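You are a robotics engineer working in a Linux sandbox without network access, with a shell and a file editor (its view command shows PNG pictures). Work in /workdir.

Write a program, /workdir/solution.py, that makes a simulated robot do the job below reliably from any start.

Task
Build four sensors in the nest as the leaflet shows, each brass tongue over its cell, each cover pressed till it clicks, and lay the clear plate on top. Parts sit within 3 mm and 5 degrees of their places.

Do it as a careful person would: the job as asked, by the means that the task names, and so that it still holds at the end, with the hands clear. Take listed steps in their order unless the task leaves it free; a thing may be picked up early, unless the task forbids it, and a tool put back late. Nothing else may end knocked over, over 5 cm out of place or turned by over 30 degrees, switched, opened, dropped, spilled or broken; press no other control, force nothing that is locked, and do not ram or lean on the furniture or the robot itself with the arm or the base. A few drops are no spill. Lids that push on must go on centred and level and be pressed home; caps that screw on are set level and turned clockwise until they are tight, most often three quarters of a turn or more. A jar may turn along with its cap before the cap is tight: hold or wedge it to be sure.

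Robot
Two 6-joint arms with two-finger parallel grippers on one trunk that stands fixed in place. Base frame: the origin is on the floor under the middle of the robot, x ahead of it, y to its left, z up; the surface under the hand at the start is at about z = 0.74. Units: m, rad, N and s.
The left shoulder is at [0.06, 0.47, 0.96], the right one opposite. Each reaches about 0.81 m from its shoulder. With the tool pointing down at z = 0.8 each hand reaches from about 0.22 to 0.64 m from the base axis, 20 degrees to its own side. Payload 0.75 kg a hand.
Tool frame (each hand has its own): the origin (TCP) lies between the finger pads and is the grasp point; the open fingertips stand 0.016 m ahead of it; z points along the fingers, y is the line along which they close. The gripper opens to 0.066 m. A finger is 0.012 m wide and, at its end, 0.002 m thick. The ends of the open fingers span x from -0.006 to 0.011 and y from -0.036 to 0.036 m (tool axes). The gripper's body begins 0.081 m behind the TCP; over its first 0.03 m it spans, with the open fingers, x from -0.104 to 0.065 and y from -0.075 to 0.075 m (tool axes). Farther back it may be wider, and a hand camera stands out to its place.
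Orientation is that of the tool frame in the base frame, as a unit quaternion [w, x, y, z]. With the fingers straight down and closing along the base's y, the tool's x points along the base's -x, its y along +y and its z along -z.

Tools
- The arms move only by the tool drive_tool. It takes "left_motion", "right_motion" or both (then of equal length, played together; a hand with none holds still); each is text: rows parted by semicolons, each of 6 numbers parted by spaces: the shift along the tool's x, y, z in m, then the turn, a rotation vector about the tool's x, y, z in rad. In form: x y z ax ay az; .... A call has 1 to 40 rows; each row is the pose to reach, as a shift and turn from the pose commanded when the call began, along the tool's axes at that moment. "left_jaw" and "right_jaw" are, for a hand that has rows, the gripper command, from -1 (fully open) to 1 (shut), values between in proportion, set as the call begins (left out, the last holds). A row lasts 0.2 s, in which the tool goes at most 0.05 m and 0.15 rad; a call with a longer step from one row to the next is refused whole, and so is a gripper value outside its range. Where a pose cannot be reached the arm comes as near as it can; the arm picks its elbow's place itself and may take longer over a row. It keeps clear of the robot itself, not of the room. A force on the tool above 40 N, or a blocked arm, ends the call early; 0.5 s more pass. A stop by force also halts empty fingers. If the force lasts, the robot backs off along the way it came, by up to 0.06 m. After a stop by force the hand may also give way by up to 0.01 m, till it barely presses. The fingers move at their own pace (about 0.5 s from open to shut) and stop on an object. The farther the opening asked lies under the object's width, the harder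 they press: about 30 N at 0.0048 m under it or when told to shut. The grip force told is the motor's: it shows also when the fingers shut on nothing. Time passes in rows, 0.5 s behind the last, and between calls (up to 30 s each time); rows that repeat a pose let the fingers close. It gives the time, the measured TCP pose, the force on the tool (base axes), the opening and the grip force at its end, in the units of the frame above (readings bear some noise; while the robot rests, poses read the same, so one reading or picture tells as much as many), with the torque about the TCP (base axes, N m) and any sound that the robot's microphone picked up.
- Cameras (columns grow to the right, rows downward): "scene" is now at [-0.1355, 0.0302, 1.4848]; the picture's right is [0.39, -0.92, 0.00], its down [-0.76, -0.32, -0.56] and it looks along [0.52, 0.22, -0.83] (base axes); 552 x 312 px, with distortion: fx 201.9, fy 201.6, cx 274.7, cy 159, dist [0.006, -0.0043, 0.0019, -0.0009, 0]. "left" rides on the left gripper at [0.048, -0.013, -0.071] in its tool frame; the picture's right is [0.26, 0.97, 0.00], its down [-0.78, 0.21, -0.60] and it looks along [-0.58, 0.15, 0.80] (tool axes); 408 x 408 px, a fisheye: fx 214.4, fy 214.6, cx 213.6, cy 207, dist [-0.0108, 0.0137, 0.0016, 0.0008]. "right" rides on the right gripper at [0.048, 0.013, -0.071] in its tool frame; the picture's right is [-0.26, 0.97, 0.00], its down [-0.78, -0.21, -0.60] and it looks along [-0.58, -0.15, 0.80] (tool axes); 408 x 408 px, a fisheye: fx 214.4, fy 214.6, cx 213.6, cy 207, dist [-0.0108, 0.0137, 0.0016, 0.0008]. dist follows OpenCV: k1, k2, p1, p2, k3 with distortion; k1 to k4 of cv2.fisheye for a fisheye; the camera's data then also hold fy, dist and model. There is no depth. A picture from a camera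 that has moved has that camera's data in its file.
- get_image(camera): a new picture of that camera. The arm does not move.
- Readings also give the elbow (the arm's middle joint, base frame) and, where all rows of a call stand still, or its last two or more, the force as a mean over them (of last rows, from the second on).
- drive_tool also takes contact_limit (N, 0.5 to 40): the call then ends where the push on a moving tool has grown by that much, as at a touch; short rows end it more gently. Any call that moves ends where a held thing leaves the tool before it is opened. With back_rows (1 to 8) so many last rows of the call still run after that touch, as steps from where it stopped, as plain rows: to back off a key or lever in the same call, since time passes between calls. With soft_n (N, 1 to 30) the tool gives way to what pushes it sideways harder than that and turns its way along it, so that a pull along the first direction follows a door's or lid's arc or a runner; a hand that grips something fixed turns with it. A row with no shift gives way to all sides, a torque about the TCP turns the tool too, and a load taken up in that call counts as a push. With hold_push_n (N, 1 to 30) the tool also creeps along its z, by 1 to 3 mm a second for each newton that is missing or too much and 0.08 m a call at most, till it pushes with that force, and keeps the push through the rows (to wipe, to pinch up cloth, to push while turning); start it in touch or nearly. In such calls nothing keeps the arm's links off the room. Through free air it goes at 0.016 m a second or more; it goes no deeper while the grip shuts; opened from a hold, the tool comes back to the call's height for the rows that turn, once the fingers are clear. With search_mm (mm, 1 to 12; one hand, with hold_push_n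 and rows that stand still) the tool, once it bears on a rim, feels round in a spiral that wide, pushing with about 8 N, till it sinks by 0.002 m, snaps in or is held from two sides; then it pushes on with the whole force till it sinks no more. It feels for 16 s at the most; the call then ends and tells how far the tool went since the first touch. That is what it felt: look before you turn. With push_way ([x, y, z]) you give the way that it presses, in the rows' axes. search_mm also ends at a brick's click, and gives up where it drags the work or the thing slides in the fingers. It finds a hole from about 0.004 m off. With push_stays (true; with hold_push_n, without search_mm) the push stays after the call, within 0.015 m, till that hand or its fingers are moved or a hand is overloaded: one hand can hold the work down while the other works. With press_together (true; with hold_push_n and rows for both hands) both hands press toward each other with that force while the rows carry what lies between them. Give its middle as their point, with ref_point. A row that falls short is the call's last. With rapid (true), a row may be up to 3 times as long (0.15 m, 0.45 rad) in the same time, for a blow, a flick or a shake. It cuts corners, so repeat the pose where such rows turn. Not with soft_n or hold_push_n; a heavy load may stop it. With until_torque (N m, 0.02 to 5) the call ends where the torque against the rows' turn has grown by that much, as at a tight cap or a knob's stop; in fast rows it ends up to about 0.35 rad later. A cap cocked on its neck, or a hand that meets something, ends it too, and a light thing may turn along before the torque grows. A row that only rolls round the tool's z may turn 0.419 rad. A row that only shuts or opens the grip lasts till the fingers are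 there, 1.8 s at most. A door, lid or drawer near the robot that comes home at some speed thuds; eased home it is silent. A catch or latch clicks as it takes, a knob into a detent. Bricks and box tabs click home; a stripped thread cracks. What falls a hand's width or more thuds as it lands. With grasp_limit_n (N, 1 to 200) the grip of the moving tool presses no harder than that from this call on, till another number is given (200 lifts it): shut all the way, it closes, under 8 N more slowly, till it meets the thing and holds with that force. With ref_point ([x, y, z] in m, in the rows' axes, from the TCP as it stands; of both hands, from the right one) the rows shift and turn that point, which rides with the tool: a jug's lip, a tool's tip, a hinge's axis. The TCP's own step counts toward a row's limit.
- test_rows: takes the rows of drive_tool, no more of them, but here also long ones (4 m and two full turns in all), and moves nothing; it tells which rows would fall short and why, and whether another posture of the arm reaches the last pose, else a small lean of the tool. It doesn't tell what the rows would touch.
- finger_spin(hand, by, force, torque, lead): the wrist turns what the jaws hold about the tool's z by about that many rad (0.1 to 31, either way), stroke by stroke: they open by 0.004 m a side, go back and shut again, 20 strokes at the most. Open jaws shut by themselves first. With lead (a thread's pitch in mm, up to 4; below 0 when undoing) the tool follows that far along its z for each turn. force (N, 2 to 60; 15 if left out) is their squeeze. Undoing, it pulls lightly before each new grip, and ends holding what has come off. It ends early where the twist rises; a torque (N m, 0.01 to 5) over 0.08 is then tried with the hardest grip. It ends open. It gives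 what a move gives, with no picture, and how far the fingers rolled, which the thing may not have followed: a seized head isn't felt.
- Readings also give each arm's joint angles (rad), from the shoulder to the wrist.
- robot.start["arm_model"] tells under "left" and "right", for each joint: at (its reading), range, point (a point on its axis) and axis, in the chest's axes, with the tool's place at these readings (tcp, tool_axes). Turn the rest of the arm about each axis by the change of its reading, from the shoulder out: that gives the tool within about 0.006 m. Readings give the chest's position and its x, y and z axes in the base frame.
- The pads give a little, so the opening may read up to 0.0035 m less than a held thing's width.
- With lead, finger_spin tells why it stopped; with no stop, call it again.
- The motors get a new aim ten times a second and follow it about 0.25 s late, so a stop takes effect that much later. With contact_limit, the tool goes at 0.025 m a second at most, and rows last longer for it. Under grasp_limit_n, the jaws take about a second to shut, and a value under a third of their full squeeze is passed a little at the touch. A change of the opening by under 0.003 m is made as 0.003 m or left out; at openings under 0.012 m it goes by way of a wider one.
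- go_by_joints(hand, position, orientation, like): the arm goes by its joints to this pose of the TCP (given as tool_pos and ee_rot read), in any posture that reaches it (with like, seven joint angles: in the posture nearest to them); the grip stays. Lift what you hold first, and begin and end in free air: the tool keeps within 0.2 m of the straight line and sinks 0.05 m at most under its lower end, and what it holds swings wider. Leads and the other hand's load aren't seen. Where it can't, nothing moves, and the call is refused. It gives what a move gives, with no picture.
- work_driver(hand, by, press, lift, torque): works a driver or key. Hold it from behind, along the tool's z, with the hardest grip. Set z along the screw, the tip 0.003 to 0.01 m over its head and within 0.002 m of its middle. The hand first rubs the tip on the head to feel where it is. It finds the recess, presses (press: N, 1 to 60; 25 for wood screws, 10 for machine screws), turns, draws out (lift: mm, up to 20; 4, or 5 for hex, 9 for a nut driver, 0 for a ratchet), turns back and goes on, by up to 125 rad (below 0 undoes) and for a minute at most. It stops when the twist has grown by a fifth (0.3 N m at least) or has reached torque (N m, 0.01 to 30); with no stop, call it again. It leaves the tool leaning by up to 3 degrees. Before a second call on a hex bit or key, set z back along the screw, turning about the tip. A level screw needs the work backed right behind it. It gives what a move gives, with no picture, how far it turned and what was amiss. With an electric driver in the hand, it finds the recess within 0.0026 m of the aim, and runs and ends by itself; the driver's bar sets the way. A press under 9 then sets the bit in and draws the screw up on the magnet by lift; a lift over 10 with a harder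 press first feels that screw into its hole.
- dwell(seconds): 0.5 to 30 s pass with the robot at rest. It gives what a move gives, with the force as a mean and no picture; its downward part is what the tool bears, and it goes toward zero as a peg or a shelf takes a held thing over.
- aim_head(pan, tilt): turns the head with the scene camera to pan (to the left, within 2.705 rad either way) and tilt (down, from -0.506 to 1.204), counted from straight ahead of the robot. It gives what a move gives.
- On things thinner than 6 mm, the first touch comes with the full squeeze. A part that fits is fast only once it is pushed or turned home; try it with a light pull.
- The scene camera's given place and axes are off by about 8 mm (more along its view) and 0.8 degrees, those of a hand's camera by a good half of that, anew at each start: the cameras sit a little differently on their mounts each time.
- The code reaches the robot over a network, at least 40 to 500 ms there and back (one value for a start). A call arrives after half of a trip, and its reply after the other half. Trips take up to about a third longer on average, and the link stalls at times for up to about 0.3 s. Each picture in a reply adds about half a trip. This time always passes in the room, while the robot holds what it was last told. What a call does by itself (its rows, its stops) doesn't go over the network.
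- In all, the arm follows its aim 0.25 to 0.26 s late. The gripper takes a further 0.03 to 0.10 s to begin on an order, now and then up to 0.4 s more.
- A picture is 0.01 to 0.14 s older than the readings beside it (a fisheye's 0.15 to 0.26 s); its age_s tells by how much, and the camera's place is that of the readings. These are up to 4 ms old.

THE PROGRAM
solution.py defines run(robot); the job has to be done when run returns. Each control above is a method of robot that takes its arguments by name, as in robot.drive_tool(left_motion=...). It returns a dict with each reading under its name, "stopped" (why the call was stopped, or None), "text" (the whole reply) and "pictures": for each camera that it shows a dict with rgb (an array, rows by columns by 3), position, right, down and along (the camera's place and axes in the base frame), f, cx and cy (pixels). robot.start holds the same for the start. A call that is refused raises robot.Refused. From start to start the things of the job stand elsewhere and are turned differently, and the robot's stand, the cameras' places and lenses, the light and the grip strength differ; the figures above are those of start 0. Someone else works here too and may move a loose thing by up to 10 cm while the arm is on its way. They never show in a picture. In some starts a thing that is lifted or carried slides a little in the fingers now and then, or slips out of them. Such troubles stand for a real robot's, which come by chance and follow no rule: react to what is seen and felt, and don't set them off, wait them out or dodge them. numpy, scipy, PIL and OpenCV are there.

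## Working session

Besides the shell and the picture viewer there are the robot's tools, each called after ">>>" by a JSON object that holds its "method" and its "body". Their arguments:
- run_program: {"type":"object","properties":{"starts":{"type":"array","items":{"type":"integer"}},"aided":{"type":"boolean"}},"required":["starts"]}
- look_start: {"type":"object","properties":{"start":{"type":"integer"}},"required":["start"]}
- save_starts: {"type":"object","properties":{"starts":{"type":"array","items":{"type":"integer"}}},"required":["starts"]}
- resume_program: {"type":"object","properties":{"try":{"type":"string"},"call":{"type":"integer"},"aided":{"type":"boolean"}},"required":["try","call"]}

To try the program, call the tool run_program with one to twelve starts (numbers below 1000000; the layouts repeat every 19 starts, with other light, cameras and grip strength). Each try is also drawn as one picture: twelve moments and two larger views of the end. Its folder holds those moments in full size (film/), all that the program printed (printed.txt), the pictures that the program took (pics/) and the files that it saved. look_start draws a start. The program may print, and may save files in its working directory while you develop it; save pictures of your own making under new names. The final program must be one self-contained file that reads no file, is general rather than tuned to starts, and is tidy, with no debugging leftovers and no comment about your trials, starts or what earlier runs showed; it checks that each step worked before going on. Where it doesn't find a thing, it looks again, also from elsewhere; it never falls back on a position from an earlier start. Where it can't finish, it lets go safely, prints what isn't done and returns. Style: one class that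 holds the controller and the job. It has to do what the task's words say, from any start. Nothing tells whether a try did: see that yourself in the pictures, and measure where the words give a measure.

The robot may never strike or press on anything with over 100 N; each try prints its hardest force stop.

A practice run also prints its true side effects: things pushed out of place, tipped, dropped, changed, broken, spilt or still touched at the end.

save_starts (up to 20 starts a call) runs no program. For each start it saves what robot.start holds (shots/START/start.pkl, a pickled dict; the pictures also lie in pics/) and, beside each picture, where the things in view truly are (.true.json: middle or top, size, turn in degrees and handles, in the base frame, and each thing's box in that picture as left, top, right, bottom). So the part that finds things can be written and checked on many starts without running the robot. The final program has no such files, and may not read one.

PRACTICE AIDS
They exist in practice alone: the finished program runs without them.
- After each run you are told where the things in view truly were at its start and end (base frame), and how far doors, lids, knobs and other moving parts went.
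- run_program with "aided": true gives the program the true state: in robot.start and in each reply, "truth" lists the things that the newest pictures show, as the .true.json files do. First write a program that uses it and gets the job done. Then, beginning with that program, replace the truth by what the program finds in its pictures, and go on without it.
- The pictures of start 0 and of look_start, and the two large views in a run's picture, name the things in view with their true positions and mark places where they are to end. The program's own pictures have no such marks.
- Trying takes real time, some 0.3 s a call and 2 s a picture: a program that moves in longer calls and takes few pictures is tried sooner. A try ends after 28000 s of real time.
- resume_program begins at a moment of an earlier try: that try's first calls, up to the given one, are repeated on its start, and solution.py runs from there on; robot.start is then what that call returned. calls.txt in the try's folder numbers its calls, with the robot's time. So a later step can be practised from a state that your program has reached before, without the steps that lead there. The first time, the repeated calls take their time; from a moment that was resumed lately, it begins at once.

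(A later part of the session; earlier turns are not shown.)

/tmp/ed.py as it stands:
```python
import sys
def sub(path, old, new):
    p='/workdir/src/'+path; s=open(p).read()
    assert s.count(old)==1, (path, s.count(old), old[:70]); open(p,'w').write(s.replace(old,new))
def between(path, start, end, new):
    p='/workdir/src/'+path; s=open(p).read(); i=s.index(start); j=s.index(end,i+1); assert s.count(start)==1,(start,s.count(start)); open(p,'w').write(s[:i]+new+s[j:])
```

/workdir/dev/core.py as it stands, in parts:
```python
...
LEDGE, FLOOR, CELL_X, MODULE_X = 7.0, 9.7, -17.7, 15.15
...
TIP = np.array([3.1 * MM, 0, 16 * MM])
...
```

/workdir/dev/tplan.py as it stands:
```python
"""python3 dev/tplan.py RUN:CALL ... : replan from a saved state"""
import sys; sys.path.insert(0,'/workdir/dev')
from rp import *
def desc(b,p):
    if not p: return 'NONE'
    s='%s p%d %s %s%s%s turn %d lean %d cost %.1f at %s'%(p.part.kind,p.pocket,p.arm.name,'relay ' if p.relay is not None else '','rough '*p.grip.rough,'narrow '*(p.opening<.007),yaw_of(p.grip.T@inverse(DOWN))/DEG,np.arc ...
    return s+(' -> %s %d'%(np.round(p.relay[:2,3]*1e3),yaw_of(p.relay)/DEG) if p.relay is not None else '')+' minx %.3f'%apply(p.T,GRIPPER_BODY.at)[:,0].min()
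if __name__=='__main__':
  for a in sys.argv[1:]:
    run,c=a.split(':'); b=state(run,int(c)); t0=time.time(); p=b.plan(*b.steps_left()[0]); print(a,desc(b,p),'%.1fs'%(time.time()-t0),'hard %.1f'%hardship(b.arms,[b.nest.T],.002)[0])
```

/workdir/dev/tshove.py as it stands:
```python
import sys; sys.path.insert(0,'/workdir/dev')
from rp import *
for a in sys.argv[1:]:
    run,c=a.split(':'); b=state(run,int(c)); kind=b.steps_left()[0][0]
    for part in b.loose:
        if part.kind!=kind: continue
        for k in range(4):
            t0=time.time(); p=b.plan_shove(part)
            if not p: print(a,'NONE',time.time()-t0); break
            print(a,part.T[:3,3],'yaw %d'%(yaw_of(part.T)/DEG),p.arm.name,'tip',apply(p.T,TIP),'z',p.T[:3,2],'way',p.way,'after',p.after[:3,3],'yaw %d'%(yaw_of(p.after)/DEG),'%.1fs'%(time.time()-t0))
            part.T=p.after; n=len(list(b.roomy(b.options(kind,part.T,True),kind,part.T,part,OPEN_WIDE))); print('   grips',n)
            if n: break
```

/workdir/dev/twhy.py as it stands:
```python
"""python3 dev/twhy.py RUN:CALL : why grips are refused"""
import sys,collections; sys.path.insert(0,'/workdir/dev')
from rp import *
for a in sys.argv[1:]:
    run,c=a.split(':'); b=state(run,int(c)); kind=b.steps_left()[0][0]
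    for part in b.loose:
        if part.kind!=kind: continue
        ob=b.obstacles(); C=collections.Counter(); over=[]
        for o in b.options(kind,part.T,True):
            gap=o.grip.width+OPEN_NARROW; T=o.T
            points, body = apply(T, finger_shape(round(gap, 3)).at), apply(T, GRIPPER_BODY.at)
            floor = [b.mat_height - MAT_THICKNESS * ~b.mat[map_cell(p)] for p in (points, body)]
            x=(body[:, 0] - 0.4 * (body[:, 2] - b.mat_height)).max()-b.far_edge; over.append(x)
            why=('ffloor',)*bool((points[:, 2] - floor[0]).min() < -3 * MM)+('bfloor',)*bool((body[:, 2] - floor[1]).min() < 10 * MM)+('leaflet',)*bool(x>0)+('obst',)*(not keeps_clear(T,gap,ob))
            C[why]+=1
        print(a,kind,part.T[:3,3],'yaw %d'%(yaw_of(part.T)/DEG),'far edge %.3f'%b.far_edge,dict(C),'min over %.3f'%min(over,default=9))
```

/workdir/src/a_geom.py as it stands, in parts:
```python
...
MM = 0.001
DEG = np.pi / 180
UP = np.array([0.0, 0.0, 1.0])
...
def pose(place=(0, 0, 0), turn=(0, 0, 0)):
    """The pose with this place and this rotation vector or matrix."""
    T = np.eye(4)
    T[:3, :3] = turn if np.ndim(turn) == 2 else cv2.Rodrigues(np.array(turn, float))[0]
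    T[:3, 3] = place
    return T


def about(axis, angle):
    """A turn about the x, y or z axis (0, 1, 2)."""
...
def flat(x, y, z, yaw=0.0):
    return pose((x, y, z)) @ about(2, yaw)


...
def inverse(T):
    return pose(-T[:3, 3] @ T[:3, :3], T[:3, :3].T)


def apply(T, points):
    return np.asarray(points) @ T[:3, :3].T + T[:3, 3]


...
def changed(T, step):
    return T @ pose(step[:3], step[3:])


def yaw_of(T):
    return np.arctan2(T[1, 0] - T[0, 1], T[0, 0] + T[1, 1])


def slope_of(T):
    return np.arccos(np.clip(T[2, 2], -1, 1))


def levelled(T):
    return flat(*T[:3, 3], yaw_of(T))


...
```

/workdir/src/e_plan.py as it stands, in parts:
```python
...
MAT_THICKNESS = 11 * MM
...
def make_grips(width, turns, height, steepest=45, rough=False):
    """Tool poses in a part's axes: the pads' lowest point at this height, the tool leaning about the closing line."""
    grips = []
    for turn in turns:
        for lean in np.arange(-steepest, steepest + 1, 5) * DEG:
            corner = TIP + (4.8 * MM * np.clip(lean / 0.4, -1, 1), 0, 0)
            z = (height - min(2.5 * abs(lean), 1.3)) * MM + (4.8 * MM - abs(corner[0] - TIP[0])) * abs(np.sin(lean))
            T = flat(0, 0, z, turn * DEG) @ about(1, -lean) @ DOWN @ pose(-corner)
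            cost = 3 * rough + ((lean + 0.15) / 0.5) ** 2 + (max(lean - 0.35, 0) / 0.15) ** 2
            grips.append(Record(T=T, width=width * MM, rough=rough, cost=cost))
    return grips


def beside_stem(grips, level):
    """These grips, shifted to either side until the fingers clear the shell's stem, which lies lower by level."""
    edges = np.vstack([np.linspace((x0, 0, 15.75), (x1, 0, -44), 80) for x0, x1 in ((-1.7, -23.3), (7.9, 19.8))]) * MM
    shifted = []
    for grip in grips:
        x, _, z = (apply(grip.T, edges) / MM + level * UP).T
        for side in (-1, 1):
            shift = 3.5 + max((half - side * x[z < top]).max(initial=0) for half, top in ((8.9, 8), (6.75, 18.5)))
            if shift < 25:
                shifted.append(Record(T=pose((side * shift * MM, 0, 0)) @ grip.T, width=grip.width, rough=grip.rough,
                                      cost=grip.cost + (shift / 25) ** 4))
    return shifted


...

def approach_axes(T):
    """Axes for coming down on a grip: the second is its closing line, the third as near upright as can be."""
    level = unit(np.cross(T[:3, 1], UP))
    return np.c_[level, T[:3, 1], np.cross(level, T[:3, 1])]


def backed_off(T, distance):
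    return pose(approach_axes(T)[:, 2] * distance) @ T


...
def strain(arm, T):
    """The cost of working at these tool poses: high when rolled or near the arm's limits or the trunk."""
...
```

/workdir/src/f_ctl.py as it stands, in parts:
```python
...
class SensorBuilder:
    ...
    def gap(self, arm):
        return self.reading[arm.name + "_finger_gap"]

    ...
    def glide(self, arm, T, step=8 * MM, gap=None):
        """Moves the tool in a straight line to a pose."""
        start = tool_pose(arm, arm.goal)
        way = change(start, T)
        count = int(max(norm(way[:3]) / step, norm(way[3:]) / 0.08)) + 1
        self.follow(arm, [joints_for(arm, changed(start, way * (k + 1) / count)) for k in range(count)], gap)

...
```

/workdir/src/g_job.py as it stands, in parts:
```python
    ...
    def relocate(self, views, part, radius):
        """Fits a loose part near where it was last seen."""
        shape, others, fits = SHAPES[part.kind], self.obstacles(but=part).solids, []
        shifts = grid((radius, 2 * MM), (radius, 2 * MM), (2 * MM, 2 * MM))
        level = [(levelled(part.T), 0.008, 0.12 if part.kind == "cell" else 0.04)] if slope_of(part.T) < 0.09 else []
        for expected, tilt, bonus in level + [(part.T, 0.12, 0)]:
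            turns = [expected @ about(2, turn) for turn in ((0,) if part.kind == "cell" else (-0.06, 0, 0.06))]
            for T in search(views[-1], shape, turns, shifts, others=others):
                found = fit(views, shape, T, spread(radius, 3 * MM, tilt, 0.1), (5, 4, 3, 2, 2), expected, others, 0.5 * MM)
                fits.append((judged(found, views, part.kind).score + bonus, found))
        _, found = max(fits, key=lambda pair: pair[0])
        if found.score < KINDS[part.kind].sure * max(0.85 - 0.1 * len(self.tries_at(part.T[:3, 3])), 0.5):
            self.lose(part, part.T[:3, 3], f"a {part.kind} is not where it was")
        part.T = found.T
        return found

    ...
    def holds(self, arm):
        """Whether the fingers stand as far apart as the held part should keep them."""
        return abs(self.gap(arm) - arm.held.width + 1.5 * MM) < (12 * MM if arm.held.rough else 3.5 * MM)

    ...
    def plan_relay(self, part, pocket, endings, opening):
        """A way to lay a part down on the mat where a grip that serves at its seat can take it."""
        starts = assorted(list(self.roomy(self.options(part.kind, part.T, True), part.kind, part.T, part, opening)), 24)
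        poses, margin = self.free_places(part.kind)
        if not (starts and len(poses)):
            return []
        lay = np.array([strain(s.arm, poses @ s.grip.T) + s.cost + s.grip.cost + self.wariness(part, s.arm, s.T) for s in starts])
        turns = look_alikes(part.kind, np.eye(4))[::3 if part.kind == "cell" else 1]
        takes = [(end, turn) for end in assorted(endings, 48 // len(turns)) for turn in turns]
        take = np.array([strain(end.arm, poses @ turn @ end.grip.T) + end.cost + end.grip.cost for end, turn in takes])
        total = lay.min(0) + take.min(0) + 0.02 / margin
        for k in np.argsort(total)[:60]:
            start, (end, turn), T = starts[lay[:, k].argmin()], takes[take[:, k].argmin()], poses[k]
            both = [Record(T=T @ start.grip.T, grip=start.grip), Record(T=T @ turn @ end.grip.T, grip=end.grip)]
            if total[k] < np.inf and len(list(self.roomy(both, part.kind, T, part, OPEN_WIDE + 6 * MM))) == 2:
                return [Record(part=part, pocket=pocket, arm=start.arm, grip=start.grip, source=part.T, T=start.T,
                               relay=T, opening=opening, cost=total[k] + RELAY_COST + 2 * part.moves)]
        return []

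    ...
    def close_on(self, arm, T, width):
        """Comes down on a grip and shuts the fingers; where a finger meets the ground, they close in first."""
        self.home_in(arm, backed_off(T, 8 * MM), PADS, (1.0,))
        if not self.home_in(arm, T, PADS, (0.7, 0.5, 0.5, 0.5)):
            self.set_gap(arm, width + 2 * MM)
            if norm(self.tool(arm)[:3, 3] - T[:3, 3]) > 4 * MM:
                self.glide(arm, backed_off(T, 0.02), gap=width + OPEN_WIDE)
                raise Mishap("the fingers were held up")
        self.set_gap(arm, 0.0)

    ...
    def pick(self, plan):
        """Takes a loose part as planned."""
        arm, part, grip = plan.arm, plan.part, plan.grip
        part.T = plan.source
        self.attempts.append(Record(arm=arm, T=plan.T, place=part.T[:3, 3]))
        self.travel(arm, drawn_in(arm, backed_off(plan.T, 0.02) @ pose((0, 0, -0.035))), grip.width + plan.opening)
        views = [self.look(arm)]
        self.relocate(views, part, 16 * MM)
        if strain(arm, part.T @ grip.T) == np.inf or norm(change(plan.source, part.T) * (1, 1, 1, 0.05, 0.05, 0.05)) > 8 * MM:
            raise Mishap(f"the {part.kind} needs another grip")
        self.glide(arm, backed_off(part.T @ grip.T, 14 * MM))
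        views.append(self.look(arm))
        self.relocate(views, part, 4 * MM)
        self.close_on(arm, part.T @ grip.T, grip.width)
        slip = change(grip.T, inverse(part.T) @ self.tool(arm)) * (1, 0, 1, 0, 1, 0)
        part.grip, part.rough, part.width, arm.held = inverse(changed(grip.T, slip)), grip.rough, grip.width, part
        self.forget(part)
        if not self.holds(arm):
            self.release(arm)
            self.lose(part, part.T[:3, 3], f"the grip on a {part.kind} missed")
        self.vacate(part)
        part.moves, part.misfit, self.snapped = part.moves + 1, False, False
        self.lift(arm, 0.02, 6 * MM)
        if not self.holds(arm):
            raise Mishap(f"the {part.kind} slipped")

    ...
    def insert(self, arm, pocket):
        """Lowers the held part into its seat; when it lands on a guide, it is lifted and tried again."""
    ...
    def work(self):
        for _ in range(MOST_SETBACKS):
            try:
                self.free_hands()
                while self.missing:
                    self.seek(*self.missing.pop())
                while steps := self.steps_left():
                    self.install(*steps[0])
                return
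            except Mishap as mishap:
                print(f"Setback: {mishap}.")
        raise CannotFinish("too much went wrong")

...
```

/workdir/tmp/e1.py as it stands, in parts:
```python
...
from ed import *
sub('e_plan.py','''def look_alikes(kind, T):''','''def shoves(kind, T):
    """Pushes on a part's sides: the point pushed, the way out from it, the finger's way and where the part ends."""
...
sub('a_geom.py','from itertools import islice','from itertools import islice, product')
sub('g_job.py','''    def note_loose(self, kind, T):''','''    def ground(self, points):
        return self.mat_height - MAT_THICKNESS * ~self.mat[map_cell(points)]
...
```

```bash
cd /workdir && for f in runs/01[78]_*/log.txt runs/022_*/log.txt; do grep -A6 -E "PLAN (cover|shell).*rough" $f | grep -E "PLAN|held|MISHAP" | cut -c1-150 | sed "s|^|$(basename $(dirname $f)) |"; done | head -40
```

```text
018_start6  704 PLAN cover 2 right relay rough  lean -19 cost 8.6 [ 552.8 -135.0  749.4] slope 1
018_start6  708 MISHAP the cover needs another grip gaps [ 0.0 51.9]
018_start6  708 PLAN cover 2 right relay   lean -4 cost 6.3 [ 551.7 -146.7  749.4] slope 0
022_start15  241 PLAN cover 0 right relay rough  lean -39 cost 21.1 [318.9 -63.1 767.7] slope 50
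022_start15  244 MISHAP a cover is not where it was gaps [66.0 51.9]
022_start15  253 PLAN cover 0 right    lean -4 cost 0.2 [ 502.6 -244.4  745.8] slope 0
022_start8  752 PLAN cover 2 right relay rough  lean -24 cost 8.5 [ 633.5 -186.7  749.4] slope 0
022_start8  767 held cover 0.19 130 [ -3.9   1.6   3.3   5.6   4.5 -13.2] gap 33.0 tip [ 8.4 -3.3  1.0]
022_start8  771 PLAN cover 2 right    lean -19 cost 0.7 [ 579.1 -309.3  751.4] slope 0
```

```bash
cd /workdir && cat > tmp/e2.py <<'E'
import sys; sys.path.insert(0,'/workdir/dev')
from ed import *
sub('e_plan.py','''            grips.append(Record(T=T, width=width * MM, rough=rough, cost=cost))
    return grips
''','''            grips.append(Record(T=T, held=T, width=width * MM, rough=rough, cost=cost))
    return grips


def shifted(grip, x, y, cost):
    T = pose((x * MM, y * MM, 0)) @ grip.T
    return Record(T=T, held=T, width=grip.width, rough=grip.rough, cost=grip.cost + cost)
''')
between('e_plan.py','''    shifted = []
''','''def approach_axes''','''    beside = []
    for grip in grips:
        x, _, z = (apply(grip.T, edges) / MM + level * UP).T
        for side in (-1, 1):
            shift = 3.5 + max((half - side * x[z < top]).max(initial=0) for half, top in ((8.9, 8), (6.75, 18.5)))
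            if shift < 25:
                beside.append(shifted(grip, side * shift, 0, (shift / 25) ** 4))
    return beside


def askew(grips):
    """These grips at a slant to the long sides of a part, which turns square as the fingers shut."""
    slanted = []
    for grip, slant in product(grips, np.array([-32, -20, 20, 32]) * DEG):
        middle = apply(grip.T, TIP)
        if abs(middle[0]) + grip.width / 2 * np.tan(abs(slant)) < 32 * MM:
            slanted.append(Record(T=pose(middle) @ about(2, slant) @ pose(-middle) @ grip.T, held=grip.T, rough=True,
                                  width=grip.width + 26 * MM * abs(slant), cost=grip.cost + 2.5 + 5 * slant ** 2))
    return slanted


GRIPS = dict(
    shell=beside_stem(make_grips(34, (0, 180), 3.4), 0),
    cell=make_grips(24.5, (0, 90, 180, 270), 2.0),
    module=(make_grips(23, (0, 180), 2.0) + make_grips(34.7, (48.5, 131.5, 228.5, 311.5), 2.0, rough=True)
            + [shifted(grip, 0, y, 1) for grip in make_grips(26.5, (90, 270), 2.0, 10, rough=True) for y in (-10.5, 10.5)]),
    cover=beside_stem(make_grips(34, (0, 180), 4.5), LEDGE),
    plate=make_grips(30, range(0, 360, 15), 17, 55),
    pin=make_grips(8, range(0, 360, 15), 24))
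GRIPS["shell"] += askew(GRIPS["shell"])
GRIPS["cover"] += askew([shifted(grip, x, 0, abs(x) / 30) for grip in make_grips(34, (0, 180), 3.5) for x in (-21, 0, 21)])


''')
sub('g_job.py','''(12 * MM if arm.held.rough else 3.5 * MM)''','''(0.42 * arm.held.width if arm.held.rough else 3.5 * MM)''')
sub('g_job.py','''strain(s.arm, poses @ s.grip.T) + s.cost''','''strain(s.arm, poses @ s.grip.held) + s.cost''')
sub('g_job.py','''Record(T=T @ start.grip.T, grip=start.grip)''','''Record(T=T @ start.grip.held, grip=start.grip)''')
sub('g_job.py','''        part.grip, part.rough, part.width, arm.held = inverse(changed(grip.T, slip)), grip.rough, grip.width, part
''','''        held = grip.held if self.gap(arm) < 0.83 * grip.width else grip.T
        part.grip, part.rough, part.width, arm.held = inverse(changed(held, slip)), grip.rough, grip.width, part
''')
E
python3 tmp/e2.py && python3 dev/build.py dev/hooks.py && python3 dev/twhy.py 022_start12:9999 022_start3:9999; python3 dev/tplan.py 022_start12:9999 022_start3:9999 022_start8:752
```

```text
1961 lines
022_start12:9999 cover [0.6156 0.053  0.7469] yaw 90 far edge 0.647 {('obst',): 6, ('bfloor', 'obst'): 3, (): 4} min over -0.035
022_start3:9999 cover [ 0.6043 -0.1322  0.7459] yaw 107 far edge 0.637 {('obst',): 8, (): 10, ('bfloor', 'obst'): 1, ('bfloor',): 1} min over -0.013
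022_start12:9999 cover p2 left relay rough  turn 32 lean 34 cost 10.3 at [616.  53. 747.] -> [410. 330.] 59 minx 0.484 2.3s hard 0.6
022_start3:9999 cover p3 right relay rough  turn 148 lean 24 cost 10.4 at [ 604. -132.  746.] -> [ 360. -130.] 140 minx 0.514 2.2s hard 0.8
022_start8:752 cover p2 right relay rough  turn 160 lean 24 cost 8.6 at [ 633. -187.  749.] -> [ 580. -310.] -80 minx 0.528 2.5s hard 0.6
```

```bash
cd /workdir && grep -E "PLAN module|HELDUP|MISHAP|FOUND module|relocate module|SEEK" runs/022_start16/log.txt | sed -n 1,60p | cut -c1-140; echo; grep -c HELDUP runs/02*_start*/log.txt runs/018*/log.txt | tr '\n' ' '
```

```text
  53 FOUND module [ 363.1 -421.3  749.4] yaw 50 slope 0
  53 FOUND module [ 298.7 -381.9  748.9] yaw 10 slope 0
  53 FOUND module [ 321.5 -252.8  749.8] yaw 152 slope 0
 221 PLAN module 0 right    lean -19 cost 0.3 [ 363.1 -421.3  749.4] slope 0
 224 relocate module 0.63 [ 0.6  0.2  0.2  3.5  8.6 -1.3]
 226 relocate module 0.62 [ 0.2 -0.1  0.6 -0.0  0.2  2.3]
 391 PLAN module 3 right    lean -9 cost 0.0 [ 298.7 -381.9  748.9] slope 0
 394 relocate module 0.65 [ 1.7 -0.7  0.0  4.6 11.0 -1.8]
 396 relocate module 0.59 [ 0.1 -0.0  0.5 -1.0  1.8 -1.8]
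 421 PLAN module 1 right    lean -4 cost 0.0 [ 321.5 -252.8  749.8] slope 0
 424 relocate module 0.68 [-1.0  0.5 -1.0 -4.2 -6.3 -9.9]
 426 relocate module 0.62 [ 0.1 -0.1  0.6  0.0 -1.2  3.4]
 489 FOUND module [ 460.1 -460.2  744.4] yaw 0 slope 34
 489 PLAN module 2 right relay rough  lean -4 cost 8.7 [ 460.1 -460.2  744.4] slope 34
 492 relocate module 0.63 [  0.2   1.6   1.6 131.4 -24.8 -15.6]
 494 relocate module 0.62 [ 0.2  0.2  0.5 10.0 -5.0  2.6]
 498 HELDUP n=3 [ 0.4 -0.2  4.2  0.4 -0.1  3.9]
 500 MISHAP the fingers were held up gaps [65.8 36.5]
 500 PLAN module 2 right relay rough  lean -9 cost 9.2 [ 460.5 -460.0  747.2] slope 42
 504 relocate module 0.65 [   4.0   -3.4    1.6 -152.2 -193.5 -293.3]
 504 MISHAP the module needs another grip gaps [65.8 36.5]
 504 PLAN module 2 right    lean 10 cost 4.2 [ 464.5 -463.6  746.1] slope 33
 508 relocate module 0.59 [  0.9  -1.8   0.2   6.5 -12.0  -7.1]
 510 relocate module 0.54 [-0.0  0.2  0.8 -4.5 -2.8  2.3]
 513 HELDUP n=2 [ 0.2 -2.9  4.3  0.2 -3.1  4.6]
 515 MISHAP the fingers were held up gaps [65.8 32.8]
 515 PLAN module 2 right    lean -4 cost 4.6 [ 464.7 -465.7  746.0] slope 33
 519 relocate module 0.60 [ -1.9   0.5  -0.5 -19.1 -11.6  -3.2]
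 521 relocate module 0.53 [  0.2  -0.0   0.7  22.6 -27.4  -5.7]
 525 HELDUP n=3 [ 0.6 -2.6  3.3  0.5 -3.1  4.1]
 527 MISHAP the fingers were held up gaps [65.8 33.0]
 527 PLAN module 2 right    lean 5 cost 6.0 [ 463.1 -464.8  746.4] slope 33
 531 relocate module 0.59 [  1.3  -0.9  -0.4 -19.5  42.3   0.3]
 533 relocate module 0.54 [  0.5  -0.2   0.0 -16.0  12.8  -1.9]
 536 HELDUP n=2 [-1.1 -3.0  4.1 -1.3 -3.4  4.8]
 538 MISHAP the fingers were held up gaps [65.8 33.4]
 538 PLAN module 2 right    lean -9 cost 5.7 [ 464.5 -466.2  745.6] slope 31
 542 relocate module 0.20 [ -0.8  -0.5   0.4 -78.5  -2.7 110.7]
 544 relocate module 0.17 [ -0.4  -0.3  -0.9 -30.5  45.7  -1.3]
 548 HELDUP n=3 [ 0.9 -3.3  4.8  1.2 -2.6  3.4]
 550 MISHAP the fingers were held up gaps [65.8 33.4]
 550 PLAN module 2 right    lean 10 cost 4.0 [ 463.3 -466.3  744.8] slope 25
 554 relocate module 0.64 [   1.1   -4.7   -3.9 -418.2  -13.0    9.7]
 554 MISHAP the module needs another grip gaps [65.8 33.4]
 554 PLAN module 2 right relay rough  lean -9 cost 10.8 [ 463.7 -469.0  739.2] slope 1
 558 relocate module 0.68 [ -0.8   0.4   0.3 -27.2  13.7   9.9]
 560 relocate module 0.66 [ 0.1  0.2  0.4 -0.7 -0.8 -1.6]
 575 PLAN module 2 right    lean -9 cost 0.3 [ 360.9 -270.1  750.5] slope 0
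 579 relocate module 0.67 [-1.4 -1.5 -1.2  0.5  0.4 -4.0]
 581 relocate module 0.64 [-0.1  0.1  0.4  0.7  0.2 -0.6]

runs/020_start4/log.txt:0 runs/022_start10/log.txt:0 runs/022_start12/log.txt:0 runs/022_start14/log.txt:0 runs/022_start15/log.txt:0 runs/022_start16/log.txt:5 runs/022_start17/log.txt:1 runs/022_start18/log.txt:0 runs/022_start3/log.txt:0 runs/022_start8/log.txt:0 runs/018_start10/log.txt:0 runs/018_start11/log.txt:0 runs/018_start13/log.txt:0 runs/018_start3/log.txt:0 runs/018_start4/log.txt:16 runs/018_start5/log.txt:0 runs/018_start6/log.txt:0 runs/018_start7/log.txt:8 runs/018_start8/log.txt:0 runs/018_start9/log.txt:0 
```

```bash
cd /workdir && cat > tmp/e3.py <<'E'
import sys; sys.path.insert(0,'/workdir/dev')
from ed import *
sub('g_job.py','''        level = [(levelled(part.T), 0.008, 0.12 if part.kind == "cell" else 0.04)] if slope_of(part.T) < 0.09 else []
        for expected, tilt, bonus in level + [(part.T, 0.12, 0)]:''','''        heights = [part.T[2, 3]] if slope_of(part.T) < 0.09 else [self.mat_height, self.mat_height - MAT_THICKNESS]
        level = [(flat(*part.T[:2, 3], z, yaw_of(part.T)), 0.008, 0.12 if part.kind == "cell" else 0.04) for z in heights]
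        for expected, tilt, bonus in level + [(part.T, 0.12, 0)]:''')
sub('g_job.py','''T[:3, 3]) > 4 * MM:
                self.glide(arm, backed_off(T, 0.02), gap''','''T[:3, 3]) > 6 * MM:
                self.glide(arm, backed_off(T, 0.02), gap''')
sub('g_job.py','''            except Mishap as mishap:
                print(f"Setback: {mishap}.")''','''            except (Mishap, ValueError, self.robot.Refused) as mishap:
                print(f"Setback: {mishap}.")''')
E
python3 tmp/e3.py && python3 dev/build.py dev/hooks.py && python3 dev/lint.py; cat dev/wrap.py dev/resume.py; grep -n "RESURVEY\|PLAN cover\|PRESS" runs/022_start12/log.txt
```

```text
1962 lines
unused globals ['run']
unknown self. set() unused methods set() unused attrs set()
long lines [1492, 1731, 1743, 1869]

# ---- development logger
import pickle as _pk, time as _time, traceback as _tb
_PLAIN = ('clock', 'chest position', 'chest axes', 'head pan, tilt')
class _Tape:
    def __init__(s, robot): s.r = robot; s.start = robot.start; s.Refused = robot.Refused; s.tape = [('start', {}, s.slim(robot.start))]; s.notes = []; s.states = {}; s.truth = robot.start.get('truth')
    def slim(s, d): return {k: ({c: {**{a: b for a, b in p.items() if a != 'rgb'}, 'png': cv2.imencode('.png', p['rgb'])[1]} for c, p in v.items() if c != 'scene'} if k == 'pictures' and v else v) for k, v in d.items()}
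    def __getattr__(s, name):
        def call(**kw):
            out = getattr(s.r, name)(**kw); s.tape.append((name, kw, s.slim(out)))
            for line in out['text'].splitlines():
                if line.split(':')[0] not in _PLAIN and not line.startswith(('left', 'right', 'truth', 'stops so far')): open('log.txt', 'a').write('%4d TEXT %s\n' % (len(s.tape) - 1, line[:200])) if name != 'get_image' else 0
            return out
        return call
def _note(b, kind, **kw): b.robot.notes.append(dict(kind=kind, call=len(b.robot.tape) - 1, **kw))
class _Dev(SensorBuilder):
    def follow(s, arm, path, *a, **kw):
        q0 = s.joints(arm); out = super().follow(arm, path, *a, **kw)
        _note(s, 'move', arm=arm.name, q0=q0, goal=path[-1], before=path[-2] if len(path) > 1 else q0, cmd=joints_for(arm, arm.command) + arm.offset, q=s.joints(arm), held=arm.held and arm.held.kind, offset=arm.offset.copy(), n=len(path), ok=out)
        return out
    def look(s, arm):
        v = super().look(arm); v.call = len(s.robot.tape) - 1
        _note(s, 'look', arm=arm.name, q=v.q, gap=v.gap, T=v.T); return v
    def calibrate_mount(s, arm, views):
        m = arm.mount; r = super().calibrate_mount(arm, views); s.log('mount', arm.name, 'score %.2f' % r, change(np.eye(4), arm.mount @ inverse(m)) * 1e3); return r
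    def calibrate_joints(s, sightings):
        r = super().calibrate_joints(sightings)
        s.log('calib rms %.2f' % r, [sum(v.arm is a for v, _, _ in sightings) for a in s.arms], 'nest', s.nest.T[:3, 3] * 1e3, yaw_of(s.nest.T) / DEG)
        _note(s, 'calib', arms={a.name: dict(offset=a.offset.copy(), mount=a.mount, seen_mount=a.seen_mount) for a in s.arms}, nest=s.nest.T, rms=r); return r
#DEVHOOKS
def run(robot):
    np.set_printoptions(suppress=True, linewidth=200); t = _Tape(robot); t0 = _time.time()
    try: _Dev(t).run()
    except Exception: print(_tb.format_exc()[-700:])
    print('real %.0f s cpu %.0f' % (_time.time() - t0, _time.process_time()))
    _pk.dump(dict(tape=t.tape, notes=t.notes, states=t.states), open('tape.pkl', 'wb'))
"""python3 dev/resume.py RUN [CALL]  -> lists checkpoints or writes dev/x_resume.py"""
import sys,pickle,base64,zlib
sys.path.insert(0,'/workdir/dev')
st=pickle.load(open('/workdir/runs/%s/tape.pkl'%sys.argv[1],'rb'))['states']
if len(sys.argv)<3:
    for c,s in st.items(): d=pickle.loads(s); print(c,sum(len(x) for x in d['sensors']),end=' | ')
else:
    blob=base64.b64encode(zlib.compress(st[int(sys.argv[2])])).decode()
    open('/workdir/dev/x_resume.py','w').write('''    def __init__(s, robot):
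        import base64, zlib
        s.robot, s.reading = robot, robot.start; vars(s).update(_pk.loads(zlib.decompress(base64.b64decode("%s")))); s.recent = []
        _note(s, 'calib', arms={a.name: dict(offset=a.offset.copy(), mount=a.mount, seen_mount=a.seen_mount) for a in s.arms}, nest=s.nest.T, rms=0)
    def get_bearings(s): return []
    def take_stock(s, views): pass
'''%blob)
138: 248 PLAN cover 0 right relay   lean -9 cost 6.8 [ 520.0 -135.2  748.1] slope 1
144: 269 PLAN cover 0 left    lean -4 cost 0.5 [328.5 -29.2 749.6] slope 0
165: 311 PRESS True
312: 536 PLAN cover 3 right    lean -9 cost 0.5 [ 517.6 -259.5  747.8] slope 0
333: 574 PRESS True
334: 574 PLAN cover 1 right    lean -24 cost 0.9 [ 589.0 -258.7  747.5] slope 0
355: 615 PRESS True
356: 615 RESURVEY
359: 646 RESURVEY
362: 676 RESURVEY
365: 706 RESURVEY
368: 736 RESURVEY
371: 766 RESURVEY
```

```bash
cd /workdir && cp -r src tmp/src_023
```

```text
(no output)
```

>>> {"method": "run_program", "body": {"starts": [22,31,28,32,23,26,35,25,19], "aided": true}}

```text
start 22: the program ran to its end; ended at 1351 s after 761 calls; force stops 0; side effects: none; picture: runs/023_start22/film.png
truly, at the start (base frame, m): sensor nest middle [0.465, 0.04, 0.779], turned -90.0 degrees; sensor shell middle [0.331, 0.251, 0.763], turned -94.0 degrees; button cell middle [0.44, -0.135, 0.761], turned -90.0 degrees; radio module middle [0.542, -0.107, 0.755], turned 7.0 degrees; sensor shell middle [0.333, 0.35, 0.763], turned -171.0 degrees; button cell middle [0.44, -0.193, 0.761], turned -90.0 degrees; radio module middle [0.298, 0.097, 0.755], turned 138.0 degrees; sensor shell middle [0.465, 0.246, 0.763], turned -88.0 degrees; button cell middle [0.44, -0.251, 0.761], turned -90.0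 degrees; radio module middle [0.342, -0.358, 0.755], turned -9.0 degrees; sensor shell middle [0.465, 0.357, 0.763], turned -85.0 degrees; button cell middle [0.44, -0.309, 0.761], turned -90.0 degrees; radio module middle [0.469, -0.368, 0.75], turned 23.0 degrees; weight plate middle [0.575, 0.31, 0.776], turned -90.0 degrees; snap cover middle [0.313, -0.031, 0.757], turned 176.0 degrees; snap cover middle [0.515, -0.275, 0.757], turned -90.0 degrees
truly, at the end (base frame, m): sensor nest middle [0.465, 0.04, 0.779], turned -90.0 degrees; sensor shell middle [0.411, -0.008, 0.777], turned 90.0 degrees; sensor shell middle [0.412, 0.087, 0.777], turned 90.0 degrees; sensor shell middle [0.519, -0.007, 0.777], turned -90.0 degrees; sensor shell middle [0.518, 0.087, 0.777], turned -90.0 degrees; weight plate middle [0.465, 0.041, 0.803], turned 90.0 degrees; snap cover middle [0.432, 0.087, 0.779], turned 90.0 degrees; snap cover middle [0.432, -0.008, 0.779], turned 91.0 degrees; snap cover middle [0.497, 0.087, 0.779], turned 90.0 degrees; snap cover middle [0.498, -0.007, 0.779], turned -90.0 degrees
Setback: the module needs another grip.
Setback: the grip on a module missed.
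Four sensors are built and the plate lies on top.
real 1326 s cpu 141

start 31: the program ran to its end; ended at 1279 s after 684 calls; force stops 0; side effects: none; picture: runs/023_start31/film.png
truly, at the start (base frame, m): sensor nest middle [0.449, 0.075, 0.779], turned 92.0 degrees; sensor shell middle [0.353, 0.258, 0.763], turned -93.0 degrees; button cell middle [0.44, -0.119, 0.761], turned -89.0 degrees; radio module middle [0.301, 0.005, 0.755], turned 44.0 degrees; sensor shell middle [0.35, 0.369, 0.763], turned -90.0 degrees; button cell middle [0.441, -0.177, 0.761], turned -89.0 degrees; radio module middle [0.336, -0.225, 0.755], turned -92.0 degrees; sensor shell middle [0.454, 0.28, 0.763], turned 179.0 degrees; button cell middle [0.443, -0.235, 0.761], turned -89.0 degrees; radio module middle [0.378, -0.095, 0.755], turned 129.0 degrees; sensor shell middle [0.453, 0.387, 0.763], turned -176.0 degrees; button cell middle [0.444, -0.293, 0.761], turned -89.0 degrees; radio module middle [0.323, -0.322, 0.755], turned -146.0 degrees; weight plate middle [0.566, 0.329, 0.776], turned -89.0 degrees; snap cover middle [0.521, -0.132, 0.757], turned 128.0 degrees; snap cover middle [0.518, -0.257, 0.757], turned -89.0 degrees
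truly, at the end (base frame, m): sensor nest middle [0.449, 0.074, 0.779], turned 92.0 degrees; sensor shell middle [0.501, 0.123, 0.777], turned -88.0 degrees; sensor shell middle [0.505, 0.03, 0.777], turned -88.0 degrees; sensor shell middle [0.398, 0.026, 0.777], turned 92.0 degrees; sensor shell middle [0.394, 0.119, 0.777], turned 92.0 degrees; weight plate middle [0.448, 0.075, 0.803], turned 92.0 degrees; snap cover middle [0.484, 0.029, 0.779], turned -87.0 degrees; snap cover middle [0.418, 0.027, 0.779], turned 92.0 degrees; snap cover middle [0.48, 0.122, 0.779], turned 92.0 degrees; snap cover middle [0.415, 0.12, 0.779], turned -88.0 degrees
Four sensors are built and the plate lies on top.
real 1236 s cpu 132

start 28: the program ran to its end; ended at 1215 s after 672 calls; force stops 0; side effects: none; picture: runs/023_start28/film.png
truly, at the start (base frame, m): sensor nest middle [0.397, -0.091, 0.779], turned 177.0 degrees; sensor shell middle [0.354, 0.106, 0.763], turned 74.0 degrees; button cell middle [0.431, -0.222, 0.761], turned -88.0 degrees; radio module middle [0.301, -0.26, 0.755], turned -37.0 degrees; sensor shell middle [0.335, 0.264, 0.763], turned -89.0 degrees; button cell middle [0.433, -0.28, 0.761], turned -88.0 degrees; radio module middle [0.575, -0.17, 0.755], turned -146.0 degrees; sensor shell middle [0.444, 0.215, 0.763], turned 79.0 degrees; button cell middle [0.435, -0.338, 0.761], turned -88.0 degrees; radio module middle [0.525, -0.23, 0.755], turned 71.0 degrees; sensor shell middle [0.342, 0.376, 0.753], turned 12.0 degrees; button cell middle [0.437, -0.396, 0.761], turned -88.0 degrees; radio module middle [0.368, -0.419, 0.755], turned 133.0 degrees; weight plate middle [0.551, 0.227, 0.776], turned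 -88.0 degrees; snap cover middle [0.303, -0.351, 0.757], turned -86.0 degrees; snap cover middle [0.511, -0.36, 0.757], turned -88.0 degrees
truly, at the end (base frame, m): sensor nest middle [0.397, -0.09, 0.779], turned 177.0 degrees; sensor shell middle [0.353, -0.035, 0.777], turned -3.0 degrees; sensor shell middle [0.347, -0.141, 0.777], turned 177.0 degrees; sensor shell middle [0.446, -0.038, 0.777], turned -3.0 degrees; sensor shell middle [0.441, -0.146, 0.777], turned 177.0 degrees; weight plate middle [0.397, -0.09, 0.803], turned -2.0 degrees; snap cover middle [0.442, -0.125, 0.779], turned 178.0 degrees; snap cover middle [0.352, -0.055, 0.779], turned 177.0 degrees; snap cover middle [0.348, -0.12, 0.779], turned 177.0 degrees; snap cover middle [0.445, -0.059, 0.779], turned 178.0 degrees
Four sensors are built and the plate lies on top.
real 1200 s cpu 130

start 32: the program ran to its end; ended at 1110 s after 620 calls; force stops 0; side effects: none; picture: runs/023_start32/film.png
truly, at the start (base frame, m): sensor nest middle [0.46, -0.121, 0.779], turned -90.0 degrees; sensor shell middle [0.343, 0.052, 0.763], turned 100.0 degrees; button cell middle [0.436, -0.296, 0.761], turned -90.0 degrees; radio module middle [0.59, -0.106, 0.755], turned -35.0 degrees; sensor shell middle [0.331, 0.295, 0.759], turned 64.0 degrees; button cell middle [0.436, -0.354, 0.761], turned -90.0 degrees; radio module middle [0.334, -0.379, 0.755], turned -92.0 degrees; sensor shell middle [0.459, 0.085, 0.763], turned -88.0 degrees; button cell middle [0.436, -0.412, 0.761], turned -90.0 degrees; radio module middle [0.33, -0.083, 0.755], turned -170.0 degrees; sensor shell middle [0.445, 0.199, 0.763], turned 89.0 degrees; button cell middle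 [0.437, -0.47, 0.761], turned -90.0 degrees; radio module middle [0.306, -0.513, 0.755], turned -22.0 degrees; weight plate middle [0.568, 0.15, 0.776], turned -90.0 degrees; snap cover middle [0.511, -0.326, 0.757], turned -90.0 degrees; snap cover middle [0.511, -0.436, 0.757], turned -90.0 degrees
truly, at the end (base frame, m): sensor nest middle [0.46, -0.121, 0.779], turned -90.0 degrees; sensor shell middle [0.514, -0.168, 0.777], turned -89.0 degrees; sensor shell middle [0.513, -0.074, 0.777], turned -90.0 degrees; sensor shell middle [0.406, -0.169, 0.777], turned 90.0 degrees; sensor shell middle [0.406, -0.075, 0.777], turned 90.0 degrees; weight plate middle [0.46, -0.121, 0.803], turned -89.0 degrees; snap cover middle [0.427, -0.169, 0.779], turned -89.0 degrees; snap cover middle [0.426, -0.075, 0.779], turned -90.0 degrees; snap cover middle [0.492, -0.074, 0.779], turned 92.0 degrees; snap cover middle [0.493, -0.168, 0.779], turned -89.0 degrees
Four sensors are built and the plate lies on top.
real 1089 s cpu 125

start 23: the program ran to its end; ended at 1719 s after 877 calls; force stops 0; side effects: none; picture: runs/023_start23/film.png
truly, at the start (base frame, m): sensor nest middle [0.463, 0.036, 0.779], turned -90.0 degrees; sensor shell middle [0.306, -0.06, 0.768], turned -93.0 degrees; button cell middle [0.439, -0.139, 0.761], turned -90.0 degrees; radio module middle [0.591, -0.018, 0.755], turned -79.0 degrees; sensor shell middle [0.318, 0.333, 0.763], turned -177.0 degrees; button cell middle [0.44, -0.197, 0.761], turned -90.0 degrees; radio module middle [0.612, -0.169, 0.755], turned -13.0 degrees; sensor shell middle [0.462, 0.242, 0.763], turned -88.0 degrees; button cell middle [0.44, -0.255, 0.761], turned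 -90.0 degrees; radio module middle [0.312, -0.275, 0.755], turned 79.0 degrees; sensor shell middle [0.447, 0.453, 0.759], turned 69.0 degrees; button cell middle [0.441, -0.313, 0.761], turned -90.0 degrees; radio module middle [0.37, -0.271, 0.755], turned -169.0 degrees; weight plate middle [0.571, 0.307, 0.776], turned -90.0 degrees; snap cover middle [0.515, -0.168, 0.757], turned -90.0 degrees; snap cover middle [0.516, -0.278, 0.757], turned -90.0 degrees
truly, at the end (base frame, m): sensor nest middle [0.463, 0.036, 0.779], turned -90.0 degrees; sensor shell middle [0.517, -0.01, 0.777], turned -89.0 degrees; sensor shell middle [0.409, 0.082, 0.777], turned 91.0 degrees; sensor shell middle [0.515, 0.083, 0.777], turned -90.0 degrees; sensor shell middle [0.41, -0.011, 0.777], turned 91.0 degrees; weight plate middle [0.463, 0.037, 0.803], turned 91.0 degrees; snap cover middle [0.495, 0.083, 0.779], turned 90.0 degrees; snap cover middle [0.431, -0.011, 0.779], turned -90.0 degrees; snap cover middle [0.43, 0.083, 0.779], turned -90.0 degrees; snap cover middle [0.497, -0.01, 0.779], turned -89.0 degrees
Setback: a module is not where it was.
Setback: the module's seat is out of this grip's reach.
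Setback: the module does not sit right.
Setback: the cover needs another grip.
Four sensors are built and the plate lies on top.
real 1565 s cpu 165

start 26: the program ran to its end; ended at 1667 s after 781 calls; force stops 0; side effects: none; picture: runs/023_start26/film.png
truly, at the start (base frame, m): sensor nest middle [0.445, 0.029, 0.779], turned 14.0 degrees; sensor shell middle [0.364, 0.247, 0.763], turned -95.0 degrees; button cell middle [0.44, -0.132, 0.761], turned -91.0 degrees; radio module middle [0.291, -0.162, 0.749], turned -88.0 degrees; sensor shell middle [0.344, 0.349, 0.763], turned 99.0 degrees; button cell middle [0.439, -0.19, 0.761], turned -91.0 degrees; radio module middle [0.317, -0.226, 0.755], turned 112.0 degrees; sensor shell middle [0.467, 0.313, 0.763], turned -66.0 degrees; button cell middle [0.439, -0.248, 0.761], turned -91.0 degrees; radio module middle [0.389, -0.336, 0.755], turned 93.0 degrees; sensor shell middle [0.474, 0.453, 0.76], turned 63.0 degrees; button cell middle [0.438, -0.306, 0.761], turned -91.0 degrees; radio module middle [0.298, -0.292, 0.755], turned -49.0 degrees; weight plate middle [0.579, 0.312, 0.776], turned -91.0 degrees; snap cover middle [0.51, -0.13, 0.757], turned 24.0 degrees; snap cover middle [0.514, -0.273, 0.757], turned -91.0 degrees
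truly, at the end (base frame, m): sensor nest middle [0.445, 0.029, 0.779], turned 14.0 degrees; sensor shell middle [0.412, -0.034, 0.777], turned -166.0 degrees; sensor shell middle [0.477, 0.092, 0.777], turned 14.0 degrees; sensor shell middle [0.387, 0.069, 0.777], turned 14.0 degrees; sensor shell middle [0.504, -0.012, 0.777], turned -166.0 degrees; weight plate middle [0.444, 0.029, 0.803], turned -166.0 degrees; snap cover middle [0.407, -0.015, 0.779], turned 14.0 degrees; snap cover middle [0.499, 0.008, 0.779], turned 14.0 degrees; snap cover middle [0.482, 0.072, 0.779], turned -167.0 degrees; snap cover middle [0.392, 0.049, 0.779], turned -166.0 degrees
Setback: a module is not where it was.
Setback: a module is not where it was.
Four sensors are built and the plate lies on top.
real 1469 s cpu 144

start 35: the program ran to its end; ended at 1293 s after 696 calls; force stops 0; side effects: none; picture: runs/023_start35/film.png
truly, at the start (base frame, m): sensor nest middle [0.457, -0.057, 0.779], turned -90.0 degrees; sensor shell middle [0.333, 0.133, 0.763], turned -28.0 degrees; button cell middle [0.433, -0.232, 0.761], turned -90.0 degrees; radio module middle [0.454, -0.465, 0.75], turned 6.0 degrees; sensor shell middle [0.321, 0.333, 0.763], turned 97.0 degrees; button cell middle [0.433, -0.29, 0.761], turned -90.0 degrees; radio module middle [0.329, -0.257, 0.755], turned 152.0 degrees; sensor shell middle [0.455, 0.141, 0.763], turned -21.0 degrees; button cell middle [0.433, -0.348, 0.761], turned -90.0 degrees; radio module middle [0.36, -0.428, 0.755], turned 50.0 degrees; sensor shell middle [0.451, 0.287, 0.763], turned 111.0 degrees; button cell middle [0.434, -0.406, 0.761], turned -90.0 degrees; radio module middle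 [0.294, -0.385, 0.755], turned 11.0 degrees; weight plate middle [0.565, 0.214, 0.776], turned -90.0 degrees; snap cover middle [0.508, -0.261, 0.757], turned -90.0 degrees; snap cover middle [0.508, -0.371, 0.757], turned -90.0 degrees
truly, at the end (base frame, m): sensor nest middle [0.456, -0.057, 0.779], turned -90.0 degrees; sensor shell middle [0.404, -0.105, 0.777], turned 90.0 degrees; sensor shell middle [0.509, -0.01, 0.777], turned -90.0 degrees; sensor shell middle [0.403, -0.01, 0.777], turned 91.0 degrees; sensor shell middle [0.51, -0.104, 0.777], turned -90.0 degrees; weight plate middle [0.456, -0.058, 0.803], turned -90.0 degrees; snap cover middle [0.489, -0.01, 0.779], turned 90.0 degrees; snap cover middle [0.424, -0.105, 0.779], turned -90.0 degrees; snap cover middle [0.424, -0.01, 0.779], turned 90.0 degrees; snap cover middle [0.489, -0.104, 0.779], turned -90.0 degrees
Four sensors are built and the plate lies on top.
real 1230 s cpu 136

start 25: the program ran to its end; ended at 2079 s after 868 calls; force stops 0; side effects: none; picture: runs/023_start25/film.png
truly, at the start (base frame, m): sensor nest middle [0.515, 0.04, 0.779], turned -90.0 degrees; sensor shell middle [0.396, 0.238, 0.763], turned -72.0 degrees; button cell middle [0.49, -0.135, 0.761], turned -90.0 degrees; radio module middle [0.349, -0.316, 0.755], turned -38.0 degrees; sensor shell middle [0.376, 0.434, 0.766], turned -170.0 degrees; button cell middle [0.49, -0.193, 0.761], turned -90.0 degrees; radio module middle [0.355, 0.13, 0.755], turned 7.0 degrees; sensor shell middle [0.515, 0.246, 0.763], turned -88.0 degrees; button cell middle [0.49, -0.251, 0.761], turned -90.0 degrees; radio module middle [0.378, -0.209, 0.755], turned -115.0 degrees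; sensor shell middle [0.515, 0.406, 0.763], turned -137.0 degrees; button cell middle [0.49, -0.309, 0.761], turned -90.0 degrees; radio module middle [0.441, -0.291, 0.755], turned 31.0 degrees; weight plate middle [0.625, 0.31, 0.776], turned -90.0 degrees; snap cover middle [0.555, -0.134, 0.757], turned -54.0 degrees; snap cover middle [0.565, -0.275, 0.757], turned -90.0 degrees
truly, at the end (base frame, m): sensor nest middle [0.497, 0.06, 0.779], turned -82.0 degrees; sensor shell middle [0.543, 0.114, 0.777], turned -82.0 degrees; sensor shell middle [0.556, 0.02, 0.777], turned -82.0 degrees; sensor shell middle [0.451, 0.007, 0.777], turned 98.0 degrees; sensor shell middle [0.437, 0.099, 0.777], turned 98.0 degrees; weight plate middle [0.497, 0.061, 0.803], turned 98.0 degrees; snap cover middle [0.523, 0.111, 0.779], turned -82.0 degrees; snap cover middle [0.471, 0.009, 0.779], turned -82.0 degrees; snap cover middle [0.536, 0.017, 0.779], turned 97.0 degrees; snap cover middle [0.458, 0.102, 0.779], turned 98.0 degrees
Setback: a cell is not where it was.
Four sensors are built and the plate lies on top.
real 1728 s cpu 154

start 19: the program ran to its end; ended at 1289 s after 730 calls; force stops 0; side effects: none; picture: runs/023_start19/film.png
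truly, at the start (base frame, m): sensor nest middle [0.457, 0.037, 0.779], turned -88.0 degrees; sensor shell middle [0.347, 0.238, 0.763], turned -92.0 degrees; button cell middle [0.437, -0.138, 0.761], turned -88.0 degrees; radio module middle [0.394, -0.13, 0.755], turned 93.0 degrees; sensor shell middle [0.322, 0.389, 0.763], turned 139.0 degrees; button cell middle [0.439, -0.196, 0.761], turned -88.0 degrees; radio module middle [0.298, 0.075, 0.755], turned -21.0 degrees; sensor shell middle [0.452, 0.243, 0.763], turned -86.0 degrees; button cell middle [0.44, -0.254, 0.761], turned -88.0 degrees; radio module middle [0.334, -0.077, 0.755], turned 4.0 degrees; sensor shell middle [0.447, 0.388, 0.763], turned 90.0 degrees; button cell middle [0.442, -0.312, 0.761], turned -88.0 degrees; radio module middle [0.461, -0.352, 0.755], turned -172.0 degrees; weight plate middle [0.56, 0.31, 0.776], turned -88.0 degrees; snap cover middle [0.513, -0.134, 0.757], turned -48.0 degrees; snap cover middle [0.516, -0.276, 0.757], turned -88.0 degrees
truly, at the end (base frame, m): sensor nest middle [0.457, 0.037, 0.779], turned -89.0 degrees; sensor shell middle [0.406, -0.011, 0.777], turned 91.0 degrees; sensor shell middle [0.403, 0.083, 0.777], turned 91.0 degrees; sensor shell middle [0.512, -0.008, 0.777], turned -88.0 degrees; sensor shell middle [0.509, 0.086, 0.777], turned -88.0 degrees; weight plate middle [0.457, 0.038, 0.803], turned 91.0 degrees; snap cover middle [0.424, 0.084, 0.779], turned 91.0 degrees; snap cover middle [0.492, -0.008, 0.779], turned 92.0 degrees; snap cover middle [0.426, -0.01, 0.779], turned 91.0 degrees; snap cover middle [0.489, 0.085, 0.779], turned -88.0 degrees
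Four sensors are built and the plate lies on top.
real 1280 s cpu 134
```

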